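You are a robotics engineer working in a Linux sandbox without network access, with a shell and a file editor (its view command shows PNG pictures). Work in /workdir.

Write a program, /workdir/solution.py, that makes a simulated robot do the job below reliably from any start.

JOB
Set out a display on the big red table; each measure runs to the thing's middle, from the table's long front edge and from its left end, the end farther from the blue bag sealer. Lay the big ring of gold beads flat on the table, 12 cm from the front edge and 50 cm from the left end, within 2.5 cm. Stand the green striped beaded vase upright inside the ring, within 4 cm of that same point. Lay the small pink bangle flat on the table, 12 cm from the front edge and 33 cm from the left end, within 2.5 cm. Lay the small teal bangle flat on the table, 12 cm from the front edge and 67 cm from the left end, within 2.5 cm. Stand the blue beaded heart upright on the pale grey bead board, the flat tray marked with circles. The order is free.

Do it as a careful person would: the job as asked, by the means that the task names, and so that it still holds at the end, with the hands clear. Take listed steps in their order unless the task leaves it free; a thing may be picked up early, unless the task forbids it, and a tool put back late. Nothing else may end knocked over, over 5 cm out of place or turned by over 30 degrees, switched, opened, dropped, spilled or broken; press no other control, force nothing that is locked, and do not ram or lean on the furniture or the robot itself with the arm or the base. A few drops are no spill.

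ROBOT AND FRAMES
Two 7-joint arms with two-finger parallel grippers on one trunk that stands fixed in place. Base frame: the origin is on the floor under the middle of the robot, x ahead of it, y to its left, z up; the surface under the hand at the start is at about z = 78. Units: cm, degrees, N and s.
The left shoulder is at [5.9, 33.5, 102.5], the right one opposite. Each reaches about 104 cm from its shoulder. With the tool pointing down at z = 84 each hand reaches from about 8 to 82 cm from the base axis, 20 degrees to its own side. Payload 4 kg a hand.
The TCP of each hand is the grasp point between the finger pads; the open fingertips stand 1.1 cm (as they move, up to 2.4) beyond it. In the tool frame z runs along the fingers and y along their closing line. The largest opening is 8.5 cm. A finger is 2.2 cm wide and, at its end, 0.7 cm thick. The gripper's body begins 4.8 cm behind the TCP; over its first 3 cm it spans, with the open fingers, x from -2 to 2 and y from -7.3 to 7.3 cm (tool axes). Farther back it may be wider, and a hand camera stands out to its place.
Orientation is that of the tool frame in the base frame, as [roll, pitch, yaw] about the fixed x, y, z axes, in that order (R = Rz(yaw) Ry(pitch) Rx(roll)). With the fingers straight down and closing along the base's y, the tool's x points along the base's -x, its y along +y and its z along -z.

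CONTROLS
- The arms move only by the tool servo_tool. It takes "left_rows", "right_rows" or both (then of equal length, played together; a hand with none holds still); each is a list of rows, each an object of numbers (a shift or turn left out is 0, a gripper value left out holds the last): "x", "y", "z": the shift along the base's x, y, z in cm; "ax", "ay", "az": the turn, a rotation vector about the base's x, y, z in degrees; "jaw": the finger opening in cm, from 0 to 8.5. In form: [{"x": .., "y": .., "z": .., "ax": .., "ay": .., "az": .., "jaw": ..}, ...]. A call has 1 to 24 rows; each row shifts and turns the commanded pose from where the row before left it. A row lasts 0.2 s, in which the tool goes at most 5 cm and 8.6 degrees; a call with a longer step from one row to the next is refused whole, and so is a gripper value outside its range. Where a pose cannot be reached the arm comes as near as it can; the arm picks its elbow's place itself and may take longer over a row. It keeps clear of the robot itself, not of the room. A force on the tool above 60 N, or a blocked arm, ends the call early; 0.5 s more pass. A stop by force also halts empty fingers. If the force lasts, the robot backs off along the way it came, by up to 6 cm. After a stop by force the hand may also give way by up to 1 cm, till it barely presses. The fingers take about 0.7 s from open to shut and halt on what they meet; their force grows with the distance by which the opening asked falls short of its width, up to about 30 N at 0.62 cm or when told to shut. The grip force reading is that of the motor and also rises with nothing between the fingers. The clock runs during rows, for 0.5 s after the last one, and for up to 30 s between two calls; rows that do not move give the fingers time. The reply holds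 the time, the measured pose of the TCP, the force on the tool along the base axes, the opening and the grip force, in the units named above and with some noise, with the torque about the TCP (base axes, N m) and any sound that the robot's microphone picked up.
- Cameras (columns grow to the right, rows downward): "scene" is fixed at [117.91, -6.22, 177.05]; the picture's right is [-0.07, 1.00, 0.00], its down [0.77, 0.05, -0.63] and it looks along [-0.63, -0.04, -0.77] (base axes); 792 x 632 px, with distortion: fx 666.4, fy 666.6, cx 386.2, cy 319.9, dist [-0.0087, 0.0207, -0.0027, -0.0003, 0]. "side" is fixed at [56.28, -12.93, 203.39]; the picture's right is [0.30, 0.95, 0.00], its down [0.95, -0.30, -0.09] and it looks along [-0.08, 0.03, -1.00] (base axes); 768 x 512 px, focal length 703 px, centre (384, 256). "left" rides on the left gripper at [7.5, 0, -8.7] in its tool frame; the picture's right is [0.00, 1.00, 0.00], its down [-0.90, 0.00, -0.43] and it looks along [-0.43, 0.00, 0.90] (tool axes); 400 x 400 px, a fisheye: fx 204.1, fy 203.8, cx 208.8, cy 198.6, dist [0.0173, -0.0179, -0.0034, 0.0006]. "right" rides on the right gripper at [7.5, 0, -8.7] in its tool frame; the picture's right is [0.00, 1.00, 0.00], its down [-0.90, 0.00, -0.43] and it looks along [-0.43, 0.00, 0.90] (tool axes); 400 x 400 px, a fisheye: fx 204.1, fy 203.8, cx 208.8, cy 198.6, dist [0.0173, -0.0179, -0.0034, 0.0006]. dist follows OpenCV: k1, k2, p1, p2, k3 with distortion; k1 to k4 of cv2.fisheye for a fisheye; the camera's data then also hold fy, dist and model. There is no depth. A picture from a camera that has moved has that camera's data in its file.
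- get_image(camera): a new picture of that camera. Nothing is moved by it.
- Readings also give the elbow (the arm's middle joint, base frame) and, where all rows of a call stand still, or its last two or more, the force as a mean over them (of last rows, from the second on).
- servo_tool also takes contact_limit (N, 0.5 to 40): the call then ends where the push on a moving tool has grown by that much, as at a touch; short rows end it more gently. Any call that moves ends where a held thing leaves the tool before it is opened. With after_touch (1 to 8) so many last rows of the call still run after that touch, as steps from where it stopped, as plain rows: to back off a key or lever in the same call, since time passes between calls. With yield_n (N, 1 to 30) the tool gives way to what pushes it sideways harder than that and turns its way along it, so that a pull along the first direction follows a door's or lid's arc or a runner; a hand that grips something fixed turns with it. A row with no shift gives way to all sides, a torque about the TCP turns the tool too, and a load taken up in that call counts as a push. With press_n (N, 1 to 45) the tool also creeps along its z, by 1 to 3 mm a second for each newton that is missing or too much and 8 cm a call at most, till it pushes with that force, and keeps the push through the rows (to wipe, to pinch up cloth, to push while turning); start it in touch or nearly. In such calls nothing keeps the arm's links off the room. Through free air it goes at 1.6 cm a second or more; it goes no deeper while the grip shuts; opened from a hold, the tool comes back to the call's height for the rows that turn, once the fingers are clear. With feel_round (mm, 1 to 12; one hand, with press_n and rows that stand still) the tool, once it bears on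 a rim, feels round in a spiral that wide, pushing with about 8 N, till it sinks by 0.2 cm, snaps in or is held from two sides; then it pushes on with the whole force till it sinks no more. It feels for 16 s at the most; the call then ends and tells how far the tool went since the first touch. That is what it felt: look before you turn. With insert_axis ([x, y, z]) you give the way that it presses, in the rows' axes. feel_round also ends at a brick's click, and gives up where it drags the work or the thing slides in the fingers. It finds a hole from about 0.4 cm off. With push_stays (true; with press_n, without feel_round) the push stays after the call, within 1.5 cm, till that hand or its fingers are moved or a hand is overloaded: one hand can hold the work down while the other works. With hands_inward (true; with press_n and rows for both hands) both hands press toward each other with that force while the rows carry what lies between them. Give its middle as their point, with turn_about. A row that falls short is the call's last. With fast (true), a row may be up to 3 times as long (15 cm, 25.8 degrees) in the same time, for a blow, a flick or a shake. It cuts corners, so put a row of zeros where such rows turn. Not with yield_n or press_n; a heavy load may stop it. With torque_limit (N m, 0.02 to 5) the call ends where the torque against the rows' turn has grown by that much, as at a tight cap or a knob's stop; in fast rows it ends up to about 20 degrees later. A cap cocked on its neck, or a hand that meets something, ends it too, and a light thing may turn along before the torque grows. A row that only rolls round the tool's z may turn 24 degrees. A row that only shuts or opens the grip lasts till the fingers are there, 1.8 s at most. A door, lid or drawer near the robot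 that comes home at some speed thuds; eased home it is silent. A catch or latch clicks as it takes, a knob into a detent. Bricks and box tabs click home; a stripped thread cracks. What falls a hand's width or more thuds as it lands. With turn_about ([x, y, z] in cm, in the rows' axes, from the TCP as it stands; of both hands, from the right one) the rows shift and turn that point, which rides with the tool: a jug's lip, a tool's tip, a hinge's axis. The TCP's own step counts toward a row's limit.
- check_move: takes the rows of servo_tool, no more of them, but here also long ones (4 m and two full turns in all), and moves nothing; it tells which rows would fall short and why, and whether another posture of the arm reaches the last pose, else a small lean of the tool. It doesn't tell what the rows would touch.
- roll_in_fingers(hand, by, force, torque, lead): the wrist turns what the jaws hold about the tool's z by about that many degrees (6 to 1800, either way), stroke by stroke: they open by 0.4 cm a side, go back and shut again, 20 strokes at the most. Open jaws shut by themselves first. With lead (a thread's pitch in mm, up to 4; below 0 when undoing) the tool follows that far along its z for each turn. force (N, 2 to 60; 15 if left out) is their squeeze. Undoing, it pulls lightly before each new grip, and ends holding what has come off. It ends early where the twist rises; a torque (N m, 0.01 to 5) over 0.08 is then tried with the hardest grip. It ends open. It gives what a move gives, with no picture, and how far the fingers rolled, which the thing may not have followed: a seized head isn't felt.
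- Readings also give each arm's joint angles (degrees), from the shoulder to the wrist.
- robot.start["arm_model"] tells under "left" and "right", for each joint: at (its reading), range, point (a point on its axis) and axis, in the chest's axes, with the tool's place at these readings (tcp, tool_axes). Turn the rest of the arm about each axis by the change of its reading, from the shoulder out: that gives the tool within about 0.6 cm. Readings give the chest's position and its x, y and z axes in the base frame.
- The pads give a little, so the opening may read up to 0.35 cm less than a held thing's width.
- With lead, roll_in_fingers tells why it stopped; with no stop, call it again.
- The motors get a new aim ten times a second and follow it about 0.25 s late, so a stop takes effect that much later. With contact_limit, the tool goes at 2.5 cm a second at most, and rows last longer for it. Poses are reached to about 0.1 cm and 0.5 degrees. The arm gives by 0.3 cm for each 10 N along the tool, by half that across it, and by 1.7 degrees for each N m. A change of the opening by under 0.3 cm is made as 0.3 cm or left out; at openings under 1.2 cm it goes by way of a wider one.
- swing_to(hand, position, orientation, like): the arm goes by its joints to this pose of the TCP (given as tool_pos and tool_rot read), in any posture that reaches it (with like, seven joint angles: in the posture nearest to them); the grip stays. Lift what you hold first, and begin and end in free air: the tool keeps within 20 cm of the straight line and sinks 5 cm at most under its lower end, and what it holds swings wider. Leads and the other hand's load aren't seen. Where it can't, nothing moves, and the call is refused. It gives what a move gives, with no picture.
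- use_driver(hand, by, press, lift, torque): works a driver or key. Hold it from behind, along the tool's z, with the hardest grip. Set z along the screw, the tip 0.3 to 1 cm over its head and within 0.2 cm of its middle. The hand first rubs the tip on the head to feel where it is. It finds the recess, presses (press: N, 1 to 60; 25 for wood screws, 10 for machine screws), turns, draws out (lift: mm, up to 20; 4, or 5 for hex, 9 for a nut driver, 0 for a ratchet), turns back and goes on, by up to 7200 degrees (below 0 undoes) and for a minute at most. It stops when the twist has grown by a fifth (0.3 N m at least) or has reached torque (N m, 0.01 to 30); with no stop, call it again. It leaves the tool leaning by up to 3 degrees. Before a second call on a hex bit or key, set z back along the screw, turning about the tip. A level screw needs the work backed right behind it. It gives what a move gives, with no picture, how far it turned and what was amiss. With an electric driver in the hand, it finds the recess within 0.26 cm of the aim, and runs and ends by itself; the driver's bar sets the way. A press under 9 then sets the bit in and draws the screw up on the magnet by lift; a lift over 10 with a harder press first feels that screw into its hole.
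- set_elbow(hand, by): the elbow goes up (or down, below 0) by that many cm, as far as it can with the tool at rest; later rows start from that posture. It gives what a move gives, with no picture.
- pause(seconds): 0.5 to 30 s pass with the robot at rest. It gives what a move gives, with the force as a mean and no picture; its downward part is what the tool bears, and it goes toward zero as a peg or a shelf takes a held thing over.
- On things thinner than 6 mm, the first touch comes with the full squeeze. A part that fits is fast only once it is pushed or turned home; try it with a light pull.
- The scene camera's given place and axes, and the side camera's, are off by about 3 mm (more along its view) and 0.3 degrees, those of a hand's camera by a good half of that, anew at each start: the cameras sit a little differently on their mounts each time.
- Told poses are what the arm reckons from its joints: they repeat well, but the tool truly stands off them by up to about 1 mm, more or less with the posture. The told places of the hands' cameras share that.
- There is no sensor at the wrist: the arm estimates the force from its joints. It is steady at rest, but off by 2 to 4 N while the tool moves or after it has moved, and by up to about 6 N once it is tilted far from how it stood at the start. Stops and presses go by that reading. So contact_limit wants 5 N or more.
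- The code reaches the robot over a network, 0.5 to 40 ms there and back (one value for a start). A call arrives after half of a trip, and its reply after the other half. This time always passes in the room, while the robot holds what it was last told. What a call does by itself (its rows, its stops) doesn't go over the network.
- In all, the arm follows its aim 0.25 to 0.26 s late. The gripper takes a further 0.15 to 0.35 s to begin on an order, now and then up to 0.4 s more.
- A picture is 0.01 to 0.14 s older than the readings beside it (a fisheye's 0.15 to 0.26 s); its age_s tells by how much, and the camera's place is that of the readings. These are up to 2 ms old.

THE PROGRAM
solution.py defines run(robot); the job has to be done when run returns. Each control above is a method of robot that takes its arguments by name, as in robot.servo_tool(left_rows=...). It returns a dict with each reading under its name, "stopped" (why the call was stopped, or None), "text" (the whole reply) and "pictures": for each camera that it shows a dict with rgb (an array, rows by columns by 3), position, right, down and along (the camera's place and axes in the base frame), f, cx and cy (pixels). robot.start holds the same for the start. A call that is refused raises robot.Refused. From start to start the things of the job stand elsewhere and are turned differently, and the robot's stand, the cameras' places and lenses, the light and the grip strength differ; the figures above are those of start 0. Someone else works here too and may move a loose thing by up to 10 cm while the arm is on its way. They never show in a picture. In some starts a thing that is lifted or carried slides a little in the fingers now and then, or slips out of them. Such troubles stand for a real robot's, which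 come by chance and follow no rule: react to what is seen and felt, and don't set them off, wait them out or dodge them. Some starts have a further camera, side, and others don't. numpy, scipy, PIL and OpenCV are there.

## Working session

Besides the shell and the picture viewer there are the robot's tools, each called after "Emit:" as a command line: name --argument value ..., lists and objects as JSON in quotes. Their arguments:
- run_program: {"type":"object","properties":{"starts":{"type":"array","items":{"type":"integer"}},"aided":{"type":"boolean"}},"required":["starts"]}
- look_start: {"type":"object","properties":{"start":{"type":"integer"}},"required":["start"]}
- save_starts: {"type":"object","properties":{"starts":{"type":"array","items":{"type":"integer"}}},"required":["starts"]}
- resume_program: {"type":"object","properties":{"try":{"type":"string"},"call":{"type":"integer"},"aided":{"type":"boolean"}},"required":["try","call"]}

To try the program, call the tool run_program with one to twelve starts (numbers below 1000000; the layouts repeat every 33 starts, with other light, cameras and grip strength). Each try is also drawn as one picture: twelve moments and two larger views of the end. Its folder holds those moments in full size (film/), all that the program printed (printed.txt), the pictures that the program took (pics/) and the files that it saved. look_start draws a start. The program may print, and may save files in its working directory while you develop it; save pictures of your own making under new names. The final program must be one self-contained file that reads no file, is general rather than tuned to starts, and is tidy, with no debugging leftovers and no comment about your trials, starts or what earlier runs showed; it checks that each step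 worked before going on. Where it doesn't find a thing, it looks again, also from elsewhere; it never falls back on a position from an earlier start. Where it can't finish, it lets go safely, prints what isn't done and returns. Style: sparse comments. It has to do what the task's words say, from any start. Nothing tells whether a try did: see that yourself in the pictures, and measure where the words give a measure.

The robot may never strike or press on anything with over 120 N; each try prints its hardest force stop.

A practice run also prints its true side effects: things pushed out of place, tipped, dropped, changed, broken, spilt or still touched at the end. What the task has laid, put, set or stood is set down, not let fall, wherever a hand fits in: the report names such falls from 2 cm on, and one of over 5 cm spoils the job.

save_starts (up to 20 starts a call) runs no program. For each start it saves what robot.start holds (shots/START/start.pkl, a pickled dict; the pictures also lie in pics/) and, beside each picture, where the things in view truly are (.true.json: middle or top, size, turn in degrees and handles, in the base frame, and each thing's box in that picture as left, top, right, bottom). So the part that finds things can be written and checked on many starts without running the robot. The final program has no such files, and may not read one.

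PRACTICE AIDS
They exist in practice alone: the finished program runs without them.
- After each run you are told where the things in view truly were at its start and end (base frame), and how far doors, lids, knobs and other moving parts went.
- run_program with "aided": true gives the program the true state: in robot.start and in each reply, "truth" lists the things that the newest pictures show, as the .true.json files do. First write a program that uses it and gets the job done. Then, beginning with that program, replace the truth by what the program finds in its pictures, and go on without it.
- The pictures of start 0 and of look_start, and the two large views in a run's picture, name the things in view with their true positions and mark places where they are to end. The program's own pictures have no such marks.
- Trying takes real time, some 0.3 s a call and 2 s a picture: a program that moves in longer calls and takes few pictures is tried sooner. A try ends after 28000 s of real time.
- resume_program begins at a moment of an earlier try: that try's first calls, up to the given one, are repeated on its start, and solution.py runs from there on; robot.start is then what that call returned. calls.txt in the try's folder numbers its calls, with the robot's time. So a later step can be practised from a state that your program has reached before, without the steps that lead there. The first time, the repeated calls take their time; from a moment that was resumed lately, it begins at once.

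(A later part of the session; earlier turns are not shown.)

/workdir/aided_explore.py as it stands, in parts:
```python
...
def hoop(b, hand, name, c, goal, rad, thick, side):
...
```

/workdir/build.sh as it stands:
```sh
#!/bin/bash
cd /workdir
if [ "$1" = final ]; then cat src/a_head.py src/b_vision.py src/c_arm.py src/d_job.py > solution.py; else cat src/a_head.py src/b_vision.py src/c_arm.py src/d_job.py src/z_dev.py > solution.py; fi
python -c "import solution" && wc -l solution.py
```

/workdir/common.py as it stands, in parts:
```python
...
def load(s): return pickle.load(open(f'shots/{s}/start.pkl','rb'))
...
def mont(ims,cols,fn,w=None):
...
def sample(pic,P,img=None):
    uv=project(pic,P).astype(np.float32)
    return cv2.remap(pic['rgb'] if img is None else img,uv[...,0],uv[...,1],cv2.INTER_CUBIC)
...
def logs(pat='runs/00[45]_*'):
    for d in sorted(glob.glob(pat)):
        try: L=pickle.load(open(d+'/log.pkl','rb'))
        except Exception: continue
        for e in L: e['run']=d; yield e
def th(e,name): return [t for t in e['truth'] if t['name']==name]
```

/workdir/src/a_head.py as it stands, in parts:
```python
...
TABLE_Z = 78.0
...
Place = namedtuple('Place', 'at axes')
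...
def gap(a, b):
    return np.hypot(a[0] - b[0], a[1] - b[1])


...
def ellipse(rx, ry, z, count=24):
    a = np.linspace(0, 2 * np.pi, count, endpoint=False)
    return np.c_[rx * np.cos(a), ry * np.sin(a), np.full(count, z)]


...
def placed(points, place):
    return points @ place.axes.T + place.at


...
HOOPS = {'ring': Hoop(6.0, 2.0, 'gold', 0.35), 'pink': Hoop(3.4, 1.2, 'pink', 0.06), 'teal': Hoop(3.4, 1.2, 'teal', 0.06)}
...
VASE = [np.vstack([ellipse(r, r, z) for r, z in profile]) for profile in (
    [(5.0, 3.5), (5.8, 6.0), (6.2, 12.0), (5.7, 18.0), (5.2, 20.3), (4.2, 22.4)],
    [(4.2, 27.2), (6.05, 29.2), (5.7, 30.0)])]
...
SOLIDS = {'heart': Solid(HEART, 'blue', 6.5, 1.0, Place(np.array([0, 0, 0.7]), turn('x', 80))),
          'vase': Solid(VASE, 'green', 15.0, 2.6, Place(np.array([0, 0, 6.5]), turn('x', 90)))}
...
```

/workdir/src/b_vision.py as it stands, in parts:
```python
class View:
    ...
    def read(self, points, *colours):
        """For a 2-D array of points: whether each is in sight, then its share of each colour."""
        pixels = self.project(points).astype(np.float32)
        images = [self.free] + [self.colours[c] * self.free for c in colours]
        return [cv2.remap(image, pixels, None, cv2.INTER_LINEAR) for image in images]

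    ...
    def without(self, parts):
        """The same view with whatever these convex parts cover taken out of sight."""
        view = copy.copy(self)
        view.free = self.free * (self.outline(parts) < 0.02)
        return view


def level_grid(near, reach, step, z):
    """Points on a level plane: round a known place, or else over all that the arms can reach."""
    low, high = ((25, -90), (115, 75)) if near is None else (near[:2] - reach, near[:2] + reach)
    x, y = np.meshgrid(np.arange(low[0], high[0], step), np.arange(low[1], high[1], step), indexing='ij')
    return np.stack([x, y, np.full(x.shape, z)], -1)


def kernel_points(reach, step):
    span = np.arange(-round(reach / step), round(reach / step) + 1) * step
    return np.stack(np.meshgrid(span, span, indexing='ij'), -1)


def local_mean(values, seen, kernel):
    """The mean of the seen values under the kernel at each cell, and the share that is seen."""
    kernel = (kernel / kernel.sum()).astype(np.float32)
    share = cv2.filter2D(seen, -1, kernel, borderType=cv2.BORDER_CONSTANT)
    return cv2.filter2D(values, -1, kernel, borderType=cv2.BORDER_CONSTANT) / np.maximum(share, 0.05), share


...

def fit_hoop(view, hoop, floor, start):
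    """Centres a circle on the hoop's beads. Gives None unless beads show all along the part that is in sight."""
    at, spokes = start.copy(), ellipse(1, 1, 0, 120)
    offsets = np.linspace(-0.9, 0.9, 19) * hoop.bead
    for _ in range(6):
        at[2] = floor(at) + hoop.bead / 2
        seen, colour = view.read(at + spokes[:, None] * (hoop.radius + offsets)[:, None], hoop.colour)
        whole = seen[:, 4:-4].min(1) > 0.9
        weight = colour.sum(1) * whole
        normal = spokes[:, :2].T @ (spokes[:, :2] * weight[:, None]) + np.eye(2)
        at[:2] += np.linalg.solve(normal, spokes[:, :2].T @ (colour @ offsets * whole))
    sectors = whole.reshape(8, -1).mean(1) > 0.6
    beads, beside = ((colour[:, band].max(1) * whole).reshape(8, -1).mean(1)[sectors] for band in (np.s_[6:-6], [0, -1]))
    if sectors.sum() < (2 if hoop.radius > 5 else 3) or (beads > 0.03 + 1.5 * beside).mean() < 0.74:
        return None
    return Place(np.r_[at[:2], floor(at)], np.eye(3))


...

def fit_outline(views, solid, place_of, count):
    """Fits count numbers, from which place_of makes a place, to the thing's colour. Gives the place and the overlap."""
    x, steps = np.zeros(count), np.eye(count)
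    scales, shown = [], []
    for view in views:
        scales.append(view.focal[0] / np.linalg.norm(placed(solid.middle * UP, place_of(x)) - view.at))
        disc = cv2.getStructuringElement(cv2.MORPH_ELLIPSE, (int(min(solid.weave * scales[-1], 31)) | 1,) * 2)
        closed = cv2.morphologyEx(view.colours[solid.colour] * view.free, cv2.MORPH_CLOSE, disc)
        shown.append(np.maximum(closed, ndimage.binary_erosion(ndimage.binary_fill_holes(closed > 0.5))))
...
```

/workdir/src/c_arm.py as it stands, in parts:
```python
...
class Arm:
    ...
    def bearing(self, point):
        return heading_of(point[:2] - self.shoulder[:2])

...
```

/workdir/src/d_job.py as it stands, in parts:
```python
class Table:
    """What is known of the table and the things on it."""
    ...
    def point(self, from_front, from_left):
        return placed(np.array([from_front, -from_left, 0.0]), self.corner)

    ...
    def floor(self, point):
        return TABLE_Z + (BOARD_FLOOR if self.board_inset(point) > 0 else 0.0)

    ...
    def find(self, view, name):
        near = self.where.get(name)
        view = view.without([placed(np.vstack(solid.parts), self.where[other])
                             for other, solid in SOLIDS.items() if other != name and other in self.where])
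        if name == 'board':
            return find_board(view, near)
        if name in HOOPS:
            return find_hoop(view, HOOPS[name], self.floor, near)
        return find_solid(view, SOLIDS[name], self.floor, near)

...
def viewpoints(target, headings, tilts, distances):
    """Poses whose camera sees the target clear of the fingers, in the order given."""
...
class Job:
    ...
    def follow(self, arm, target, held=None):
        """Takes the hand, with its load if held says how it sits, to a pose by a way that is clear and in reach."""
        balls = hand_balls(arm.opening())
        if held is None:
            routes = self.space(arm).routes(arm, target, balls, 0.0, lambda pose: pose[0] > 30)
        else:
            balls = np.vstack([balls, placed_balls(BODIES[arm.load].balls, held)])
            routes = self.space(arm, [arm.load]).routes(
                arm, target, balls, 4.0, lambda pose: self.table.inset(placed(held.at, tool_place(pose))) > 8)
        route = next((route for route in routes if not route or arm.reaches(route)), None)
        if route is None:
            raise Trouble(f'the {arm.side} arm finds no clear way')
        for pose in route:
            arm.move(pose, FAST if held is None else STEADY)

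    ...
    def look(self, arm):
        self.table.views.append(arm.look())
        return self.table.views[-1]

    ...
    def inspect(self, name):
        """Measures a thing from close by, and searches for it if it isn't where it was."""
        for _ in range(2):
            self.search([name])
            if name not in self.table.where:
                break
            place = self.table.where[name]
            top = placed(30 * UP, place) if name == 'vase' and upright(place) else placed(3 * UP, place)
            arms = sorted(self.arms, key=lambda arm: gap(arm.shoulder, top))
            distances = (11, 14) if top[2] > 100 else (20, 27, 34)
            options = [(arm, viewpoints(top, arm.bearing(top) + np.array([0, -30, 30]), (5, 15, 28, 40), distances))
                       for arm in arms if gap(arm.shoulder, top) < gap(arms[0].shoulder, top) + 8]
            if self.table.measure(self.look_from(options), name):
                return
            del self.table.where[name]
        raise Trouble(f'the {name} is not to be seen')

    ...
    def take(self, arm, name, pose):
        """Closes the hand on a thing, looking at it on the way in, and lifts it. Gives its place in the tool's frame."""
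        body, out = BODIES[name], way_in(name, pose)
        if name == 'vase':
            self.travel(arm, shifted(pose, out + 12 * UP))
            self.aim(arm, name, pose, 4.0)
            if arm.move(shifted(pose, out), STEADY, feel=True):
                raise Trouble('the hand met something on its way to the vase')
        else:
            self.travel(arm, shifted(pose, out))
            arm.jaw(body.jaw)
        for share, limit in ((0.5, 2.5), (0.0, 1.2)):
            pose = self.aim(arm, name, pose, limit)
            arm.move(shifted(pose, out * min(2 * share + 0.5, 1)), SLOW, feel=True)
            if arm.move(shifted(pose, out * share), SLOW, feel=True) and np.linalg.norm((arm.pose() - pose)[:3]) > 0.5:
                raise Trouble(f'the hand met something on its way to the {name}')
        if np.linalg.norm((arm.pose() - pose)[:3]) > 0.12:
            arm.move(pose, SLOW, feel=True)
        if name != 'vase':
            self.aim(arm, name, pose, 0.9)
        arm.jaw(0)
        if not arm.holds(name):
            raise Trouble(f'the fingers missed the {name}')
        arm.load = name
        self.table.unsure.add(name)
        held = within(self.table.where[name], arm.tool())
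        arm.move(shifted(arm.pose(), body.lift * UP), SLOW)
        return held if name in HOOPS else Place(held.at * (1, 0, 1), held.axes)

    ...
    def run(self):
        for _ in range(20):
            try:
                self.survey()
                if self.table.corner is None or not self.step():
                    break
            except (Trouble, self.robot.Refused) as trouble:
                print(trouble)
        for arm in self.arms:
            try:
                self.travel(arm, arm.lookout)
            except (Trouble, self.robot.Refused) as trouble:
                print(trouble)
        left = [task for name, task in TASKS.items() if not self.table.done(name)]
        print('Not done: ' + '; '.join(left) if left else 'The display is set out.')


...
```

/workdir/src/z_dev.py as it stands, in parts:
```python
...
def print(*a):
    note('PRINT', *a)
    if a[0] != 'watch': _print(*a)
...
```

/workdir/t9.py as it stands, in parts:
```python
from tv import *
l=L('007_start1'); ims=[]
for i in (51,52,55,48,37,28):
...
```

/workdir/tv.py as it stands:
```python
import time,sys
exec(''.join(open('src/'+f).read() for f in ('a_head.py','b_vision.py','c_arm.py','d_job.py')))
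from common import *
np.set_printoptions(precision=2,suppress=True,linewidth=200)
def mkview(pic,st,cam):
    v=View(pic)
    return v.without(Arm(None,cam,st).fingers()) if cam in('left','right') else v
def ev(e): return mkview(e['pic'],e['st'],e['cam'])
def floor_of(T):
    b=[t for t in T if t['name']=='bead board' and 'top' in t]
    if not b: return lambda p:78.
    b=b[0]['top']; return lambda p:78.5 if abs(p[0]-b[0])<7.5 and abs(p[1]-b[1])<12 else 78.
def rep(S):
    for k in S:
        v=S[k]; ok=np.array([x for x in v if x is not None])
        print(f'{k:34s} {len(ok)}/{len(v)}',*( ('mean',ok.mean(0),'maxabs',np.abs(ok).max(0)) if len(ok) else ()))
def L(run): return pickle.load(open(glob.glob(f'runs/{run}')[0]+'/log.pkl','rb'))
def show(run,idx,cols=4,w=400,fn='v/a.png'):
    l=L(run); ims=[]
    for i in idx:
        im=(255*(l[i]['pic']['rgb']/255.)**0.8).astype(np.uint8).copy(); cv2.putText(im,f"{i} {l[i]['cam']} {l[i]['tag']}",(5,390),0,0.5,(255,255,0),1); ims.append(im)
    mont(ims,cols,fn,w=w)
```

```bash
cd /workdir && time python t10.py 2>&1 | cut -c1-170; cat t11.py
```

```text
pink any 0                         12/12 mean [ 0.08 -0.03] maxabs [0.27 0.17]
pink any 105                       0/4
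pink any 15                        37/39 mean [ 0.12 -0.02] maxabs [0.43 0.32]
pink any 30                        40/57 mean [0.22 0.01] maxabs [0.7  0.49]
pink any 45                        22/37 mean [0.25 0.02] maxabs [0.66 0.52]
pink any 60                        23/26 mean [0.15 0.06] maxabs [0.56 0.39]
pink any 75                        2/6 mean [ 0.53 -0.68] maxabs [0.57 0.71]
pink any 90                        0/15
pink near 0                        12/12 mean [ 0.08 -0.03] maxabs [0.27 0.17]
pink near 105                      0/4
pink near 15                       37/39 mean [ 0.12 -0.02] maxabs [0.43 0.32]
pink near 30                       41/57 mean [0.22 0.01] maxabs [0.7  0.49]
pink near 45                       22/38 mean [0.25 0.02] maxabs [0.66 0.52]
pink near 60                       25/26 mean [0.17 0.07] maxabs [0.59 0.39]
pink near 75                       3/6 mean [ 0.45 -0.41] maxabs [0.57 0.71]
pink near 90                       0/16
ring any 0                         11/11 mean [-0.    0.04] maxabs [0.26 0.21]
ring any 15                        53/53 mean [0.01 0.04] maxabs [0.47 0.39]
ring any 30                        29/29 mean [ 0.12 -0.05] maxabs [0.76 0.41]
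ring any 45                        37/37 mean [ 0.18 -0.02] maxabs [0.63 0.42]
ring any 60                        18/18 mean [0.24 0.03] maxabs [0.65 0.63]
ring any 75                        13/17 mean [ 0.11 -0.01] maxabs [0.77 1.04]
ring any 90                        4/4 mean [0.06 0.17] maxabs [0.47 0.2 ]
ring near 0                        11/11 mean [-0.    0.04] maxabs [0.26 0.21]
ring near 15                       53/53 mean [0.01 0.04] maxabs [0.47 0.39]
ring near 30                       29/29 mean [ 0.12 -0.05] maxabs [0.76 0.4 ]
ring near 45                       37/37 mean [ 0.18 -0.02] maxabs [0.63 0.42]
ring near 60                       18/18 mean [0.24 0.03] maxabs [0.65 0.63]
ring near 75                       13/17 mean [ 0.11 -0.01] maxabs [0.77 1.04]
ring near 90                       4/4 mean [0.06 0.17] maxabs [0.47 0.2 ]
teal any 0                         11/11 mean [0.03 0.04] maxabs [0.3  0.26]
teal any 15                        58/58 mean [ 0.05 -0.01] maxabs [0.4  0.46]
teal any 30                        24/24 mean [0.25 0.09] maxabs [0.81 0.58]
teal any 45                        9/12 mean [0.06 0.07] maxabs [0.66 0.35]
teal any 60                        15/45 mean [0.23 0.07] maxabs [0.65 0.34]
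teal any 75                        0/1
teal near 0                        11/11 mean [0.03 0.04] maxabs [0.3  0.26]
teal near 15                       58/58 mean [ 0.05 -0.01] maxabs [0.4  0.46]
teal near 30                       24/24 mean [0.25 0.09] maxabs [0.81 0.58]
teal near 45                       11/13 mean [0.11 0.02] maxabs [0.66 0.35]
teal near 60                       18/47 mean [0.21 0.09] maxabs [0.65 0.6 ]
teal near 75                       0/1
31
('004_start3', 'vase top', 'teal', False, array([ 60.01, -42.65,  -0.6 ]), 68, np.float32(1.0))
('005_start0', 'bead ring high', 'pink', False, array([  2.23, -21.78,  -1.1 ]), 40, np.float32(0.0))
('005_start0', 'bead ring high', 'pink', True, array([  2.23, -21.78,  -1.1 ]), 40, np.float32(0.0))
('005_start0', 'heart hover', 'ring', False, array([17.51,  7.6 , -1.  ]), 42, np.float32(0.0))
('005_start0', 'heart held2', 'pink', False, array([ 44.91, -30.47,  -0.6 ]), 44, np.float32(0.0))
('005_start0', 'heart down', 'pink', False, array([ 10.22, -48.12,  -0.6 ]), 42, np.float32(0.0))
('005_start0', 'vase top', 'teal', False, array([ 60.32, -54.69,  -0.6 ]), 57, np.float32(1.0))
('005_start0', 'vase high', 'pink', False, array([ 11.34, -28.05,  -0.6 ]), 90, np.float32(0.6))
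('005_start0', 'vase pre', 'teal', False, array([ 24.01, -18.41,  -0.6 ]), 53, np.float32(0.0))
('005_start1', 'survey', 'pink', True, array([  3.73, -21.98,  -1.1 ]), 65, np.float32(1.0))
('005_start1', 'bead ring at', 'pink', False, array([-26.12, -43.02,  -1.1 ]), 29, np.float32(0.0))
('005_start1', 'bead bangle hover', 'pink', False, array([ 6.44,  1.84, -0.6 ]), 45, np.float32(0.2))
('005_start1', 'bead bangle hover', 'pink', True, array([ 6.41,  1.87, -0.6 ]), 45, np.float32(0.2))
('005_start1', 'bead bangle held', 'pink', False, array([ 11.8 , -12.34,  -0.6 ]), 43, np.float32(0.0))
('005_start1', 'bead bangle held', 'pink', True, array([ 11.8 , -12.34,  -0.6 ]), 43, np.float32(0.0))
('005_start1', 'heart done', 'pink', False, array([ 49.57, -57.98,  -0.6 ]), 42, np.float32(0.0))
('005_start1', 'vase done', 'pink', False, array([ 50.2 , -13.66,  -0.6 ]), 50, np.float32(1.0))
('005_start10', 'vase pre', 'ring', False, array([ 0.76,  1.76, -1.  ]), 77, np.float32(1.0))
('005_start10', 'vase pre', 'ring', True, array([ 0.76,  1.76, -1.  ]), 77, np.float32(1.0))
('005_start16', 'heart at', 'pink', False, array([ 2.19, -6.26, -0.6 ]), 29, np.float32(0.9))
('005_start16', 'heart at', 'pink', True, array([ 2.19, -6.26, -0.6 ]), 29, np.float32(0.9))
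('005_start16', 'vase top', 'teal', False, array([ 59.41, -42.66,  -0.6 ]), 66, np.float32(1.0))
('005_start22', 'bead bangle held', 'pink', False, array([ 1.33, -5.26, -0.6 ]), 43, np.float32(0.3))
('005_start22', 'bead bangle held', 'pink', True, array([ 1.33, -5.26, -0.6 ]), 43, np.float32(0.3))
('005_start23', 'vase high', 'pink', False, array([ 27.84, -42.25,  -0.6 ]), 101, np.float32(1.0))
from tv import *
ims=[]
for e in logs():
    if e['cam'] not in('left','right') or e['tag'] in ('vase at','vase held','vase near'): continue
    bs=sorted([np.array(t['centre']) for t in th(e,'bead bangle')],key=lambda c:-c[1])
    if len(bs)<2 or bs[0][2]>79.4: continue
    c=bs[0]; v=ev(e); d=np.linalg.norm(c-v.at)
    if d>50 or v.read(placed(ellipse(3.4,3.4,0),Place(c,np.eye(3)))[None])[0].mean()<0.6: continue
    p=fit_hoop(v,HOOPS['pink'],floor_of(e['truth']),c)
    if p is None or gap(p.at,c)>1.5:
        g=level_grid(c,7,0.1,c[2]); a=sample(e['pic'],g); b=v.read(g,'pink')[1]
        rgb=cv2.GaussianBlur(e['pic']['rgb'].astype(np.float32),(0,0),0.7); log=np.log(rgb+3); red, blue = log[..., 0] - log[..., 1] - 0.12, log[..., 2] - log[..., 1] + 0.08
        x=sample(e['pic'],g,(blue-0.2*red).astype(np.float32)); r=sample(e['pic'],g,red.astype(np.float32))
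        ims+=[a[:140,:140],(b*255).astype(np.uint8)[:140,:140],np.clip(128+x*600,0,255).astype(np.uint8)[:140,:140]]; print(e['run'][5:],e['tag'],round(d),'bg %.2f top %.2f red %.2f'%(np.median(x),np.percentile(x,97),np.median(r)))
mont(ims[:96],12,'v/a.png')
real	1m18.373s
user	1m17.866s
sys	0m2.609s
```

```bash
cd /workdir && python - <<'EOF'
s=open('src/b_vision.py').read()
a=s.index('def fit_hoop'); b=s.index('def fit_outline')
s=s[:a]+'''def fit_hoop(view, hoop, floor, start, least):
    """Centres a circle on the hoop's beads. Gives None unless at least so many eighths of it show, on bare ground."""
    at, spokes = start.copy(), ellipse(1, 1, 0, 120)
    offsets = np.linspace(-0.9, 0.9, 19) * hoop.bead
    for _ in range(6):
        at[2] = floor(at) + hoop.bead / 2
        seen, colour = view.read(at + spokes[:, None] * (hoop.radius + offsets)[:, None], hoop.colour)
        whole = seen[:, 4:-4].min(1) > 0.9
        weight = colour.sum(1) * whole
        normal = spokes[:, :2].T @ (spokes[:, :2] * weight[:, None]) + np.eye(2)
        at[:2] += np.linalg.solve(normal, spokes[:, :2].T @ (colour @ offsets * whole))
    flanks = at + spokes[:, None] * (hoop.radius + np.array([[-1.4], [1.4]]) * hoop.bead)
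    seen, beside, red, grey = view.read(flanks, hoop.colour, 'table', 'grey')
    in_sight = whole.reshape(8, -1).mean(1) > 0.6
    beads = (colour[:, 6:-6].max(1) * whole).reshape(8, -1).mean(1)
    beaded = in_sight & (beads > 0.04 + 2 * beside.reshape(8, -1).mean(1))
    if beaded.sum() < max(least, 0.74 * in_sight.sum()) or np.maximum(red, grey).sum() < 0.55 * seen.sum():
        return None
    return Place(np.r_[at[:2], floor(at)], np.eye(3))


def find_hoop(view, hoop, floor, near=None):
    """A ring or bangle that lies flat, or None; floor gives the height of what lies under a point."""
    step = hoop.bead / 6
    if near is None:
        grid = level_grid(None, None, step, TABLE_Z + hoop.bead / 2)
    else:
        grid = level_grid(near.at, 22.0, step, floor(near.at) + hoop.bead / 2)
    seen, colour = view.read(grid, hoop.colour)
    off = np.abs(np.linalg.norm(kernel_points(hoop.radius + 1.5 * hoop.bead, step), axis=-1) - hoop.radius) / hoop.bead
    beads, share = local_mean(colour, seen, off < 0.35)
    score = beads - 2 * local_mean(colour, seen, (off > 0.9) & (off < 1.5))[0]
    score *= (share > 0.6) & (np.linalg.norm(grid - view.at, axis=-1) < 62 * hoop.bead)
    trials = [(grid[np.unravel_index(score.argmax(), score.shape)], 5)] if score.max() > hoop.faintest else []
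    if near is not None:
        trials.append((near.at, 2 if hoop.radius > 5 else 3))
    return next(filter(None, (fit_hoop(view, hoop, floor, *trial) for trial in trials)), None)


'''+s[b:]
open('src/b_vision.py','w').write(s)
EOF
time python t10.py 2>&1 | cut -c1-170 | grep -v " 105\| 90 "
```

```text
pink any 0                         12/12 mean [ 0.08 -0.03] maxabs [0.27 0.17]
pink any 15                        37/40 mean [ 0.12 -0.03] maxabs [0.43 0.36]
pink any 30                        42/57 mean [0.22 0.01] maxabs [0.7  0.49]
pink any 45                        28/38 mean [0.33 0.06] maxabs [1.04 0.52]
pink any 60                        21/27 mean [0.14 0.08] maxabs [0.59 0.39]
pink any 75                        0/7
pink near 0                        12/12 mean [ 0.08 -0.03] maxabs [0.27 0.17]
pink near 15                       38/40 mean [ 0.12 -0.03] maxabs [0.43 0.36]
pink near 30                       45/57 mean [0.23 0.  ] maxabs [0.7  0.49]
pink near 45                       28/38 mean [0.33 0.06] maxabs [1.04 0.52]
pink near 60                       25/27 mean [0.17 0.07] maxabs [0.59 0.39]
pink near 75                       3/7 mean [ 0.45 -0.41] maxabs [0.57 0.71]
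ring any 0                         11/11 mean [-0.    0.04] maxabs [0.26 0.21]
ring any 15                        52/53 mean [0.02 0.05] maxabs [0.47 0.32]
ring any 30                        26/29 mean [ 0.1  -0.06] maxabs [0.5  0.41]
ring any 45                        26/37 mean [0.22 0.03] maxabs [0.63 0.42]
ring any 60                        18/18 mean [0.24 0.03] maxabs [0.65 0.63]
ring any 75                        13/17 mean [ 0.13 -0.02] maxabs [0.77 1.04]
ring near 0                        11/11 mean [-0.    0.04] maxabs [0.26 0.21]
ring near 15                       53/53 mean [0.01 0.04] maxabs [0.47 0.39]
ring near 30                       29/29 mean [ 0.12 -0.05] maxabs [0.76 0.4 ]
ring near 45                       37/37 mean [ 0.18 -0.02] maxabs [0.63 0.42]
ring near 60                       18/18 mean [0.24 0.03] maxabs [0.65 0.63]
ring near 75                       13/17 mean [ 0.13 -0.02] maxabs [0.77 1.04]
teal any 0                         11/11 mean [0.03 0.04] maxabs [0.3  0.26]
teal any 15                        58/58 mean [ 0.05 -0.01] maxabs [0.4  0.46]
teal any 30                        24/24 mean [0.25 0.09] maxabs [0.81 0.58]
teal any 45                        9/13 mean [0.02 0.07] maxabs [0.34 0.35]
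teal any 60                        14/48 mean [0.22 0.06] maxabs [0.65 0.34]
teal any 75                        0/1
teal near 0                        11/11 mean [0.03 0.04] maxabs [0.3  0.26]
teal near 15                       58/58 mean [ 0.05 -0.01] maxabs [0.4  0.46]
teal near 30                       24/24 mean [0.25 0.09] maxabs [0.81 0.58]
teal near 45                       11/13 mean [0.11 0.02] maxabs [0.66 0.35]
teal near 60                       18/48 mean [0.21 0.09] maxabs [0.65 0.6 ]
teal near 75                       0/1
3
('005_start10', 'vase high', 'pink', True, array([ 0.68,  1.6 , -0.6 ]), 99, np.float32(1.0))
('005_start10', 'vase pre', 'ring', False, array([ 0.76,  1.76, -1.  ]), 77, np.float32(1.0))
('005_start10', 'vase pre', 'ring', True, array([ 0.76,  1.76, -1.  ]), 77, np.float32(1.0))
real	1m40.225s
user	1m37.237s
sys	0m4.933s
```

```bash
cd /workdir && cat > t11.py <<'EOF'
from tv import *
ims=[]
for e in logs():
    if e['cam'] not in('left','right') or 'vase' in e['tag'] or 'heart' in e['tag']: continue
    bs=sorted([np.array(t['centre']) for t in th(e,'bead bangle')],key=lambda c:-c[1])
    if len(bs)<2 or bs[0][2]>79.4: continue
    c=bs[0]; v=ev(e); d=np.linalg.norm(c-v.at)
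    if d>62 or v.read(placed(ellipse(3.4,3.4,0),Place(c,np.eye(3)))[None])[0].mean()<0.6: continue
    p=find_hoop(v,HOOPS['pink'],floor_of(e['truth']))
    if p is None or gap(p.at,c)>1.5:
        g=level_grid(c,7,0.1,c[2]); a=sample(e['pic'],g); b=v.read(g,'pink')[1]; t=np.maximum(*v.read(g,'table','grey')[1:])
        ims+=[a[:140,:140],(b*255).astype(np.uint8)[:140,:140],(t*255).astype(np.uint8)[:140,:140]]; print(e['run'][5:],e['tag'],round(d))
mont(ims[:96],12,'v/a.png')
EOF
python t11.py
```

```text
005_start0 bead bangle hover 44
005_start16 bead bangle hover 45
005_start2 bead bangle hover 45
005_start22 bead bangle hover 45
```

View /workdir/v/a.png

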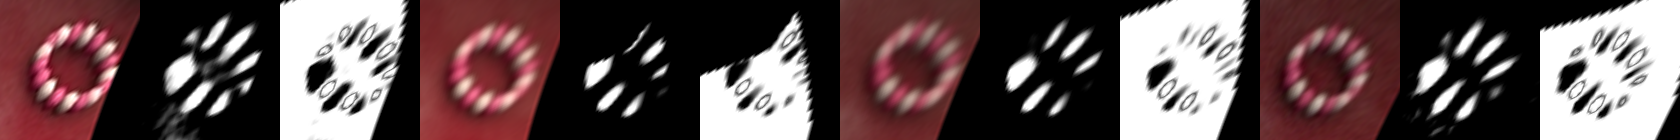

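```bash
cd /workdir && cat > t12.py <<'EOF'
from tv import *
l=L('007_start1')
T=Table(); 
for i in range(48,70):
    e=l[i]
    if e['cam'] not in ('left','right'): continue
    T.where={'ring':Place(np.array([57.2,6.4,78]),np.eye(3)),'vase':Place(np.array([57.6,6.3,78]),np.eye(3)),'pink':Place(np.array([57.1,23.6,78]),np.eye(3)),'teal':Place(np.array([57.3,-10.3,78]),np.eye(3))}
    v=ev(e); r=[T.find(v,k) for k in ('ring','pink','teal')]
    print(i,e['cam'],e['tag'],[None if p is None else p.at[:2] for p in r])
show('007_start1',[49,50,51,52,55,56,57,58])
EOF
python t12.py
```

```text
48 left put>watch [array([57.31,  6.5 ]), array([57.33, 24.19]), array([ 57.44, -10.24])]
49 right put>watch [None, None, None]
50 left inspect [None, array([57.41, 23.94]), None]
51 left survey [None, array([57.41, 23.86]), None]
52 right survey [None, None, array([ 57.41, -10.15])]
55 left inspect [None, array([57.4 , 24.05]), array([ 57.54, -10.43])]
56 right inspect>search [None, None, array([ 57.26, -10.13])]
57 left inspect>search [None, array([57.21, 23.93]), None]
58 right inspect>search [array([57.33,  6.59]), None, None]
59 left inspect>search [array([57.35,  5.9 ]), array([57.25, 23.52]), None]
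60 right inspect>search [None, array([57.14, 23.81]), array([ 57.24, -10.14])]
61 left inspect>search [None, array([57.52, 23.96]), None]
62 right inspect>search [None, None, None]
63 left inspect>search [None, None, None]
64 left survey [None, array([57.34, 23.77]), None]
65 right survey [None, None, array([ 57.39, -10.1 ])]
66 right survey>search [None, None, array([ 57.24, -10.06])]
67 left survey>search [None, array([57.19, 23.94]), None]
68 right survey>search [array([57.52,  6.66]), None, None]
69 left survey>search [array([57.36,  5.91]), array([57.24, 23.53]), None]
```

View /workdir/v/a.png

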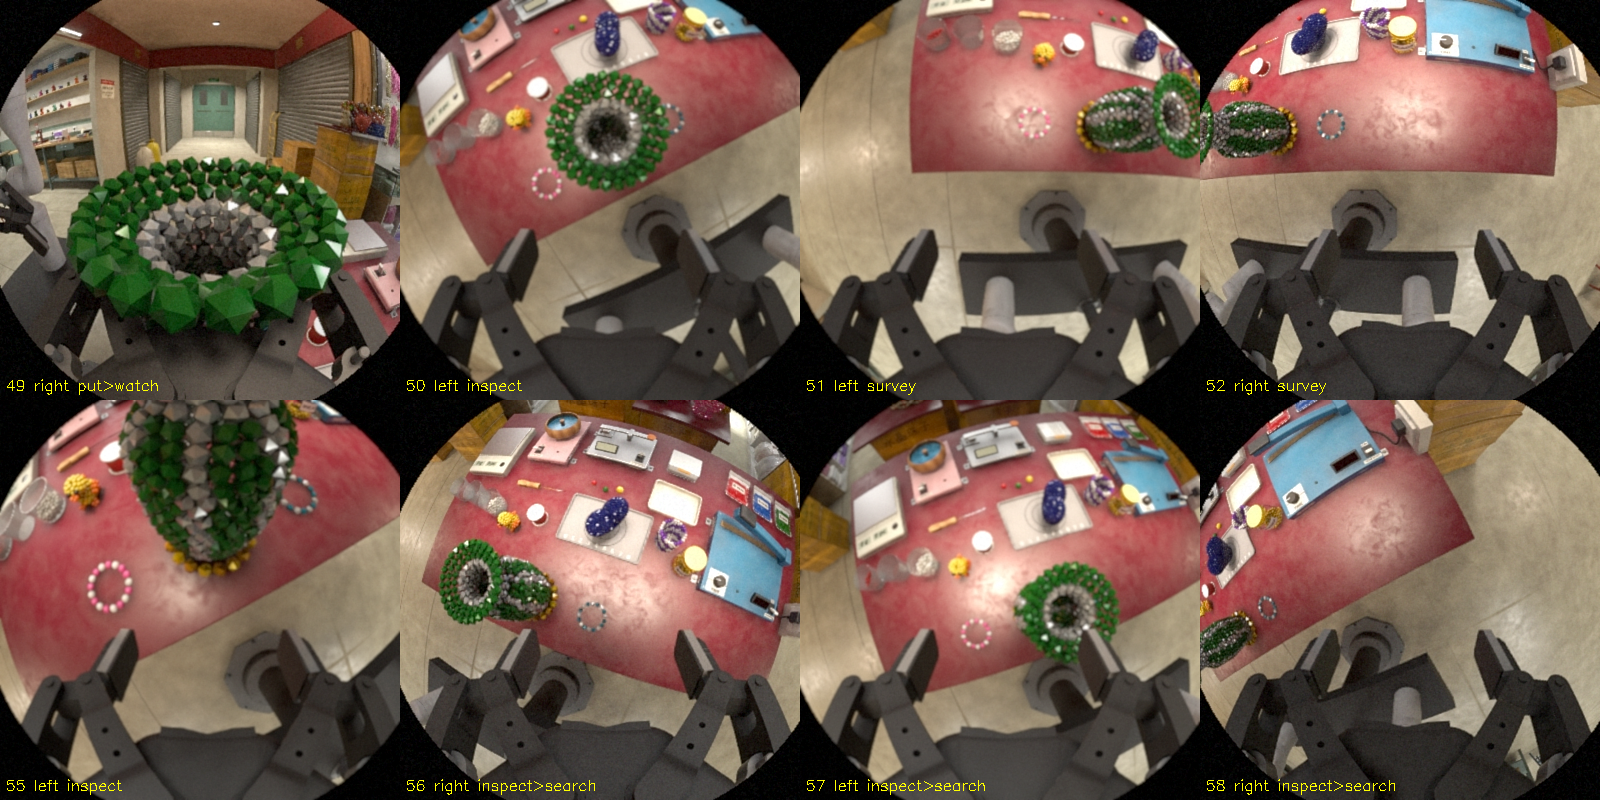

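```bash
cd /workdir && python - <<'EOF'
s=open('src/d_job.py').read()
s=s.replace('''        view = view.without([placed(np.vstack(solid.parts), self.where[other])
                             for other, solid in SOLIDS.items() if other != name and other in self.where])
''','''        others = [other for other in SOLIDS if other != name and other in self.where]
        view = view.without([placed(part, self.where[other]) for other in others for part in SOLIDS[other].parts])
''')
open('src/d_job.py','w').write(s)
EOF
python t12.py | head -12; cat > t13.py <<'EOF'
from tv import *
l=L('007_start1'); ims=[]
for i in (51,52,55,56):
    e=l[i]; v=ev(e); v=v.without([placed(p,Place(np.array([57.6,6.3,78]),np.eye(3))) for p in VASE])
    g=level_grid(np.array([57.2,6.4,79]),11,0.1,79.); a=sample(e['pic'],g); s,b,t=v.read(g,'gold','table')
    ims+=[a[:220,:220],np.dstack([b,s*.4,t*.7])[:220,:220].__mul__(255).astype(np.uint8)]
mont(ims,8,'v/a.png')
EOF
python t13.py
```

```text
48 left put>watch [array([57.31,  6.5 ]), array([57.33, 24.19]), array([ 57.44, -10.24])]
49 right put>watch [None, None, None]
50 left inspect [None, array([57.41, 23.94]), None]
51 left survey [None, array([57.41, 23.86]), None]
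52 right survey [None, None, array([ 57.41, -10.15])]
55 left inspect [None, array([57.4 , 24.05]), array([ 57.54, -10.43])]
56 right inspect>search [None, None, array([ 57.26, -10.13])]
57 left inspect>search [None, array([57.21, 23.93]), None]
58 right inspect>search [array([57.33,  6.59]), None, None]
59 left inspect>search [array([57.35,  5.9 ]), array([57.25, 23.52]), None]
60 right inspect>search [None, array([57.14, 23.81]), array([ 57.24, -10.14])]
61 left inspect>search [None, array([57.52, 23.96]), None]
```

View /workdir/v/a.png

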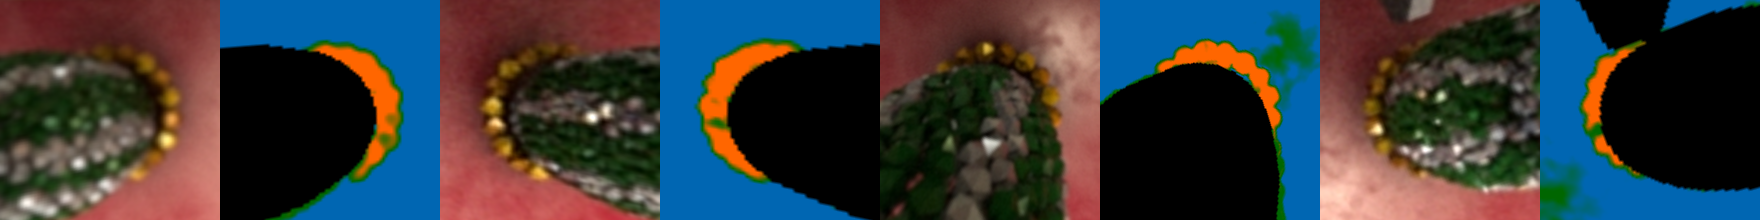

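```bash
cd /workdir && python - <<'EOF'
s=open('src/b_vision.py').read()
s=s.replace("whole = seen[:, 4:-4].min(1) > 0.9","whole = seen[:, 8:-4].min(1) > 0.9")
s=s.replace("reshape(8, -1)","reshape(12, -1)").replace("so many eighths","so many twelfths")
s=s.replace("score.shape)], 5)]","score.shape)], 7)]").replace("2 if hoop.radius > 5 else 3))","3 if hoop.radius > 5 else 4))")
open('src/b_vision.py','w').write(s)
EOF
python t12.py | head -12; python t10.py 2>&1 | cut -c1-170 | grep -v " 105\| 90 \| any "
```

```text
48 left put>watch [array([57.3 ,  6.54]), array([57.33, 24.19]), array([ 57.44, -10.24])]
49 right put>watch [None, None, None]
50 left inspect [None, array([57.41, 23.94]), None]
51 left survey [array([57.54,  6.15]), array([57.41, 23.86]), None]
52 right survey [array([57.35,  6.79]), None, array([ 57.41, -10.15])]
55 left inspect [array([57.42,  6.37]), array([57.4 , 24.05]), array([ 57.54, -10.43])]
56 right inspect>search [array([56.96,  6.53]), None, None]
57 left inspect>search [None, array([57.21, 23.93]), None]
58 right inspect>search [array([57.33,  6.6 ]), None, None]
59 left inspect>search [array([57.34,  5.9 ]), array([57.25, 23.52]), None]
60 right inspect>search [None, array([57.13, 23.79]), array([ 57.24, -10.14])]
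61 left inspect>search [None, array([57.52, 23.96]), None]
pink near 0                        12/12 mean [ 0.07 -0.02] maxabs [0.25 0.17]
pink near 15                       38/40 mean [ 0.12 -0.03] maxabs [0.43 0.36]
pink near 30                       45/57 mean [0.23 0.  ] maxabs [0.7  0.49]
pink near 45                       28/38 mean [0.33 0.06] maxabs [1.04 0.52]
pink near 60                       23/27 mean [0.15 0.06] maxabs [0.59 0.39]
pink near 75                       2/7 mean [ 0.53 -0.68] maxabs [0.57 0.71]
ring near 0                        11/11 mean [-0.01  0.04] maxabs [0.25 0.21]
ring near 15                       53/53 mean [0.01 0.04] maxabs [0.46 0.39]
ring near 30                       29/29 mean [ 0.12 -0.05] maxabs [0.76 0.4 ]
ring near 45                       37/37 mean [ 0.18 -0.02] maxabs [0.63 0.42]
ring near 60                       18/18 mean [0.24 0.03] maxabs [0.65 0.63]
ring near 75                       13/17 mean [ 0.13 -0.02] maxabs [0.77 1.04]
teal near 0                        11/11 mean [0.02 0.04] maxabs [0.3  0.26]
teal near 15                       58/58 mean [ 0.05 -0.01] maxabs [0.4  0.46]
teal near 30                       24/24 mean [0.25 0.09] maxabs [0.81 0.58]
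teal near 45                       10/13 mean [0.09 0.04] maxabs [0.66 0.35]
teal near 60                       16/48 mean [0.24 0.06] maxabs [0.65 0.34]
teal near 75                       0/1
5
('005_start0', 'bead bangle held', 'pink', True, array([ 1.54,  0.15, -0.6 ]), 42, np.float32(0.4))
('005_start10', 'vase high', 'pink', True, array([ 0.68,  1.6 , -0.6 ]), 99, np.float32(1.0))
('005_start10', 'vase pre', 'ring', False, array([ 0.76,  1.76, -1.  ]), 77, np.float32(1.0))
('005_start10', 'vase pre', 'ring', True, array([ 0.76,  1.76, -1.  ]), 77, np.float32(1.0))
('005_start2', 'bead bangle held', 'pink', True, array([ 1.82, -0.3 , -0.6 ]), 43, np.float32(0.3))
```

```bash
cd /workdir && python - <<'EOF'
from common import *
l=pickle.load(open('runs/005_start1/log.pkl','rb'))
for t in l[5]['truth']: 
    if t['name'] in('bead ring','bead bangle','beaded heart','striped beaded vase','bead board'): print(t)
EOF
cat events.py; cat runs/007_start1/printed.txt | tail -30 | cut -c1-250
```

```text
{'name': 'bead ring', 'centre': [57.3, -18.7, 79.0], 'size': [14.0, 13.8, 2.0], 'yaw': -4.0, 'tilt': 0, 'foot_top_z': [78.0, 80.0]}
{'name': 'striped beaded vase', 'centre': [53.6, -64.4, 93.4], 'size': [13.6, 13.6, 30.7], 'yaw': 111.0, 'tilt': 0, 'foot_top_z': [78.0, 108.7]}
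{'name': 'bead bangle', 'centre': [81.4, 0.0, 79.1], 'size': [7.9, 8.0, 1.2], 'yaw': -90.0, 'tilt': 0, 'foot_top_z': [78.5, 79.7]}
{'name': 'bead bangle', 'centre': [81.9, -10.0, 79.1], 'size': [7.9, 8.0, 1.2], 'yaw': -90.0, 'tilt': 0, 'foot_top_z': [78.5, 79.7]}
{'name': 'beaded heart', 'centre': [60.6, 35.5, 83.4], 'size': [11.8, 5.4, 10.9], 'yaw': 169.0, 'tilt': 0, 'foot_top_z': [78.0, 88.9]}
{'name': 'bead board', 'top': [81.4, -5.0, 78.5], 'size': [20.0, 12.0], 'yaw': -90.0}
{'name': 'bead board', 'centre': [81.4, -5.0, 78.6], 'size': [24.0, 15.0, 1.2], 'yaw': -90.0, 'tilt': 0, 'foot_top_z': [78.0, 79.2]}
import sys,pickle,glob,numpy as np
from scipy.spatial.transform import Rotation as Rot
np.set_printoptions(precision=1,suppress=True)
def named(T,prev):
    o={}
    for t in T:
        if t['name']=='bead bangle': continue
        if 'centre' in t or t['name']=='bead board' and 'top' in t:
            n=t['name']+('' if 'centre' in t else ' top')
            if n in('bead cup','large bead','bead board'): continue
            o[n]=t
    B=[t for t in T if t['name']=='bead bangle']
    if 'pink' not in prev and len(B)==2:
        B.sort(key=lambda t:-t['centre'][1]); o['pink'],o['teal']=B
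    elif 'pink' in prev:
        d=lambda t,k:np.linalg.norm(np.array(t['centre'])-prev[k]['centre'])
        if len(B)==2:
            if min(d(B[0],'pink'),d(B[1],'teal'))>min(d(B[1],'pink'),d(B[0],'teal')): B=B[::-1]
            o['pink'],o['teal']=B
        elif B: o['pink' if d(B[0],'pink')<d(B[0],'teal') else 'teal']=B[0]
    return o
for d in sys.argv[1:]:
    C=pickle.load(open(d+'/calls.pkl','rb')); prev={}; pst=None; print('==',d)
    for i,(tag,hand,st) in enumerate(C):
        cur=named(st['truth'],prev)
        p=np.array(st[hand+'_tool_pos']); R=Rot.from_euler('xyz',st[hand+'_tool_rot'],degrees=True).as_matrix()
        for n,t in cur.items():
            if n in prev:
                c=np.array(t.get('centre',t.get('top'))); c0=np.array(prev[n].get('centre',prev[n].get('top')))
                if np.linalg.norm(c-c0)>0.45 or abs(t.get('tilt',0)-prev[n].get('tilt',0))>1:
                    p0=np.array(pst[hand+'_tool_pos']); R0=Rot.from_euler('xyz',pst[hand+'_tool_rot'],degrees=True).as_matrix()
                    rel=R.T@(c-p)-R0.T@(c0-p0)
                    if np.linalg.norm(rel)>0.3 or abs(t.get('tilt',0)-prev[n].get('tilt',0))>1:
                        print(i,st['clock'],tag,hand[0],n,c0,'->',c,'yaw',prev[n].get('yaw'),t.get('yaw'),'tilt',prev[n].get('tilt'),t.get('tilt'),'tcp',p0,p,'o',st[hand+'_opening'],'rel',rel)
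        prev.update(cur); pst=st
the ring is not to be seen
the ring is not to be seen
the ring is not to be seen
the ring is not to be seen
the ring is not to be seen
the ring is not to be seen
the ring is not to be seen
the ring is not to be seen
the ring is not to be seen
the ring is not to be seen
the ring is not to be seen
the ring is not to be seen
the ring is not to be seen
the ring is not to be seen
the ring is not to be seen
Not done: lay the gold ring; stand the vase in the ring
```

```bash
cd /workdir && python - <<'EOF'
s=open('src/d_job.py').read()
s=s.replace('''            options = [(arm, viewpoints(top, arm.bearing(top) + np.array([0, -30, 30]), (5, 15, 28, 40), distances))
''','''            covered = name == 'ring' and 'vase' in self.table.where and gap(self.table.where['vase'].at, top) < 6
            tilts = (50, 40) if covered else (5, 15, 28, 40)
            options = [(arm, viewpoints(top, arm.bearing(top) + np.array([0, -30, 30]), tilts, distances))
''')
s=s.replace("for _ in range(20):","for _ in range(14):")
s=s.replace('''        arm.load = name
        self.table.unsure.add(name)
''','''        arm.load = name
        if name in SOLIDS:
            arm.look()
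        self.table.unsure.add(name)
''')
s=s.replace("arm, target, balls, 4.0, lambda","arm, target, balls, 10.0, lambda")
open('src/d_job.py','w').write(s)
s=open('events.py').read()
s=s.replace("    for i,(tag,hand,st) in enumerate(C):\n","    for i,(tag,hand,st) in enumerate(C):\n        if tag=='plan' or 'truth' not in st: continue\n")
open('events.py','w').write(s)
EOF
./build.sh
```

```text
1104 solution.py
```

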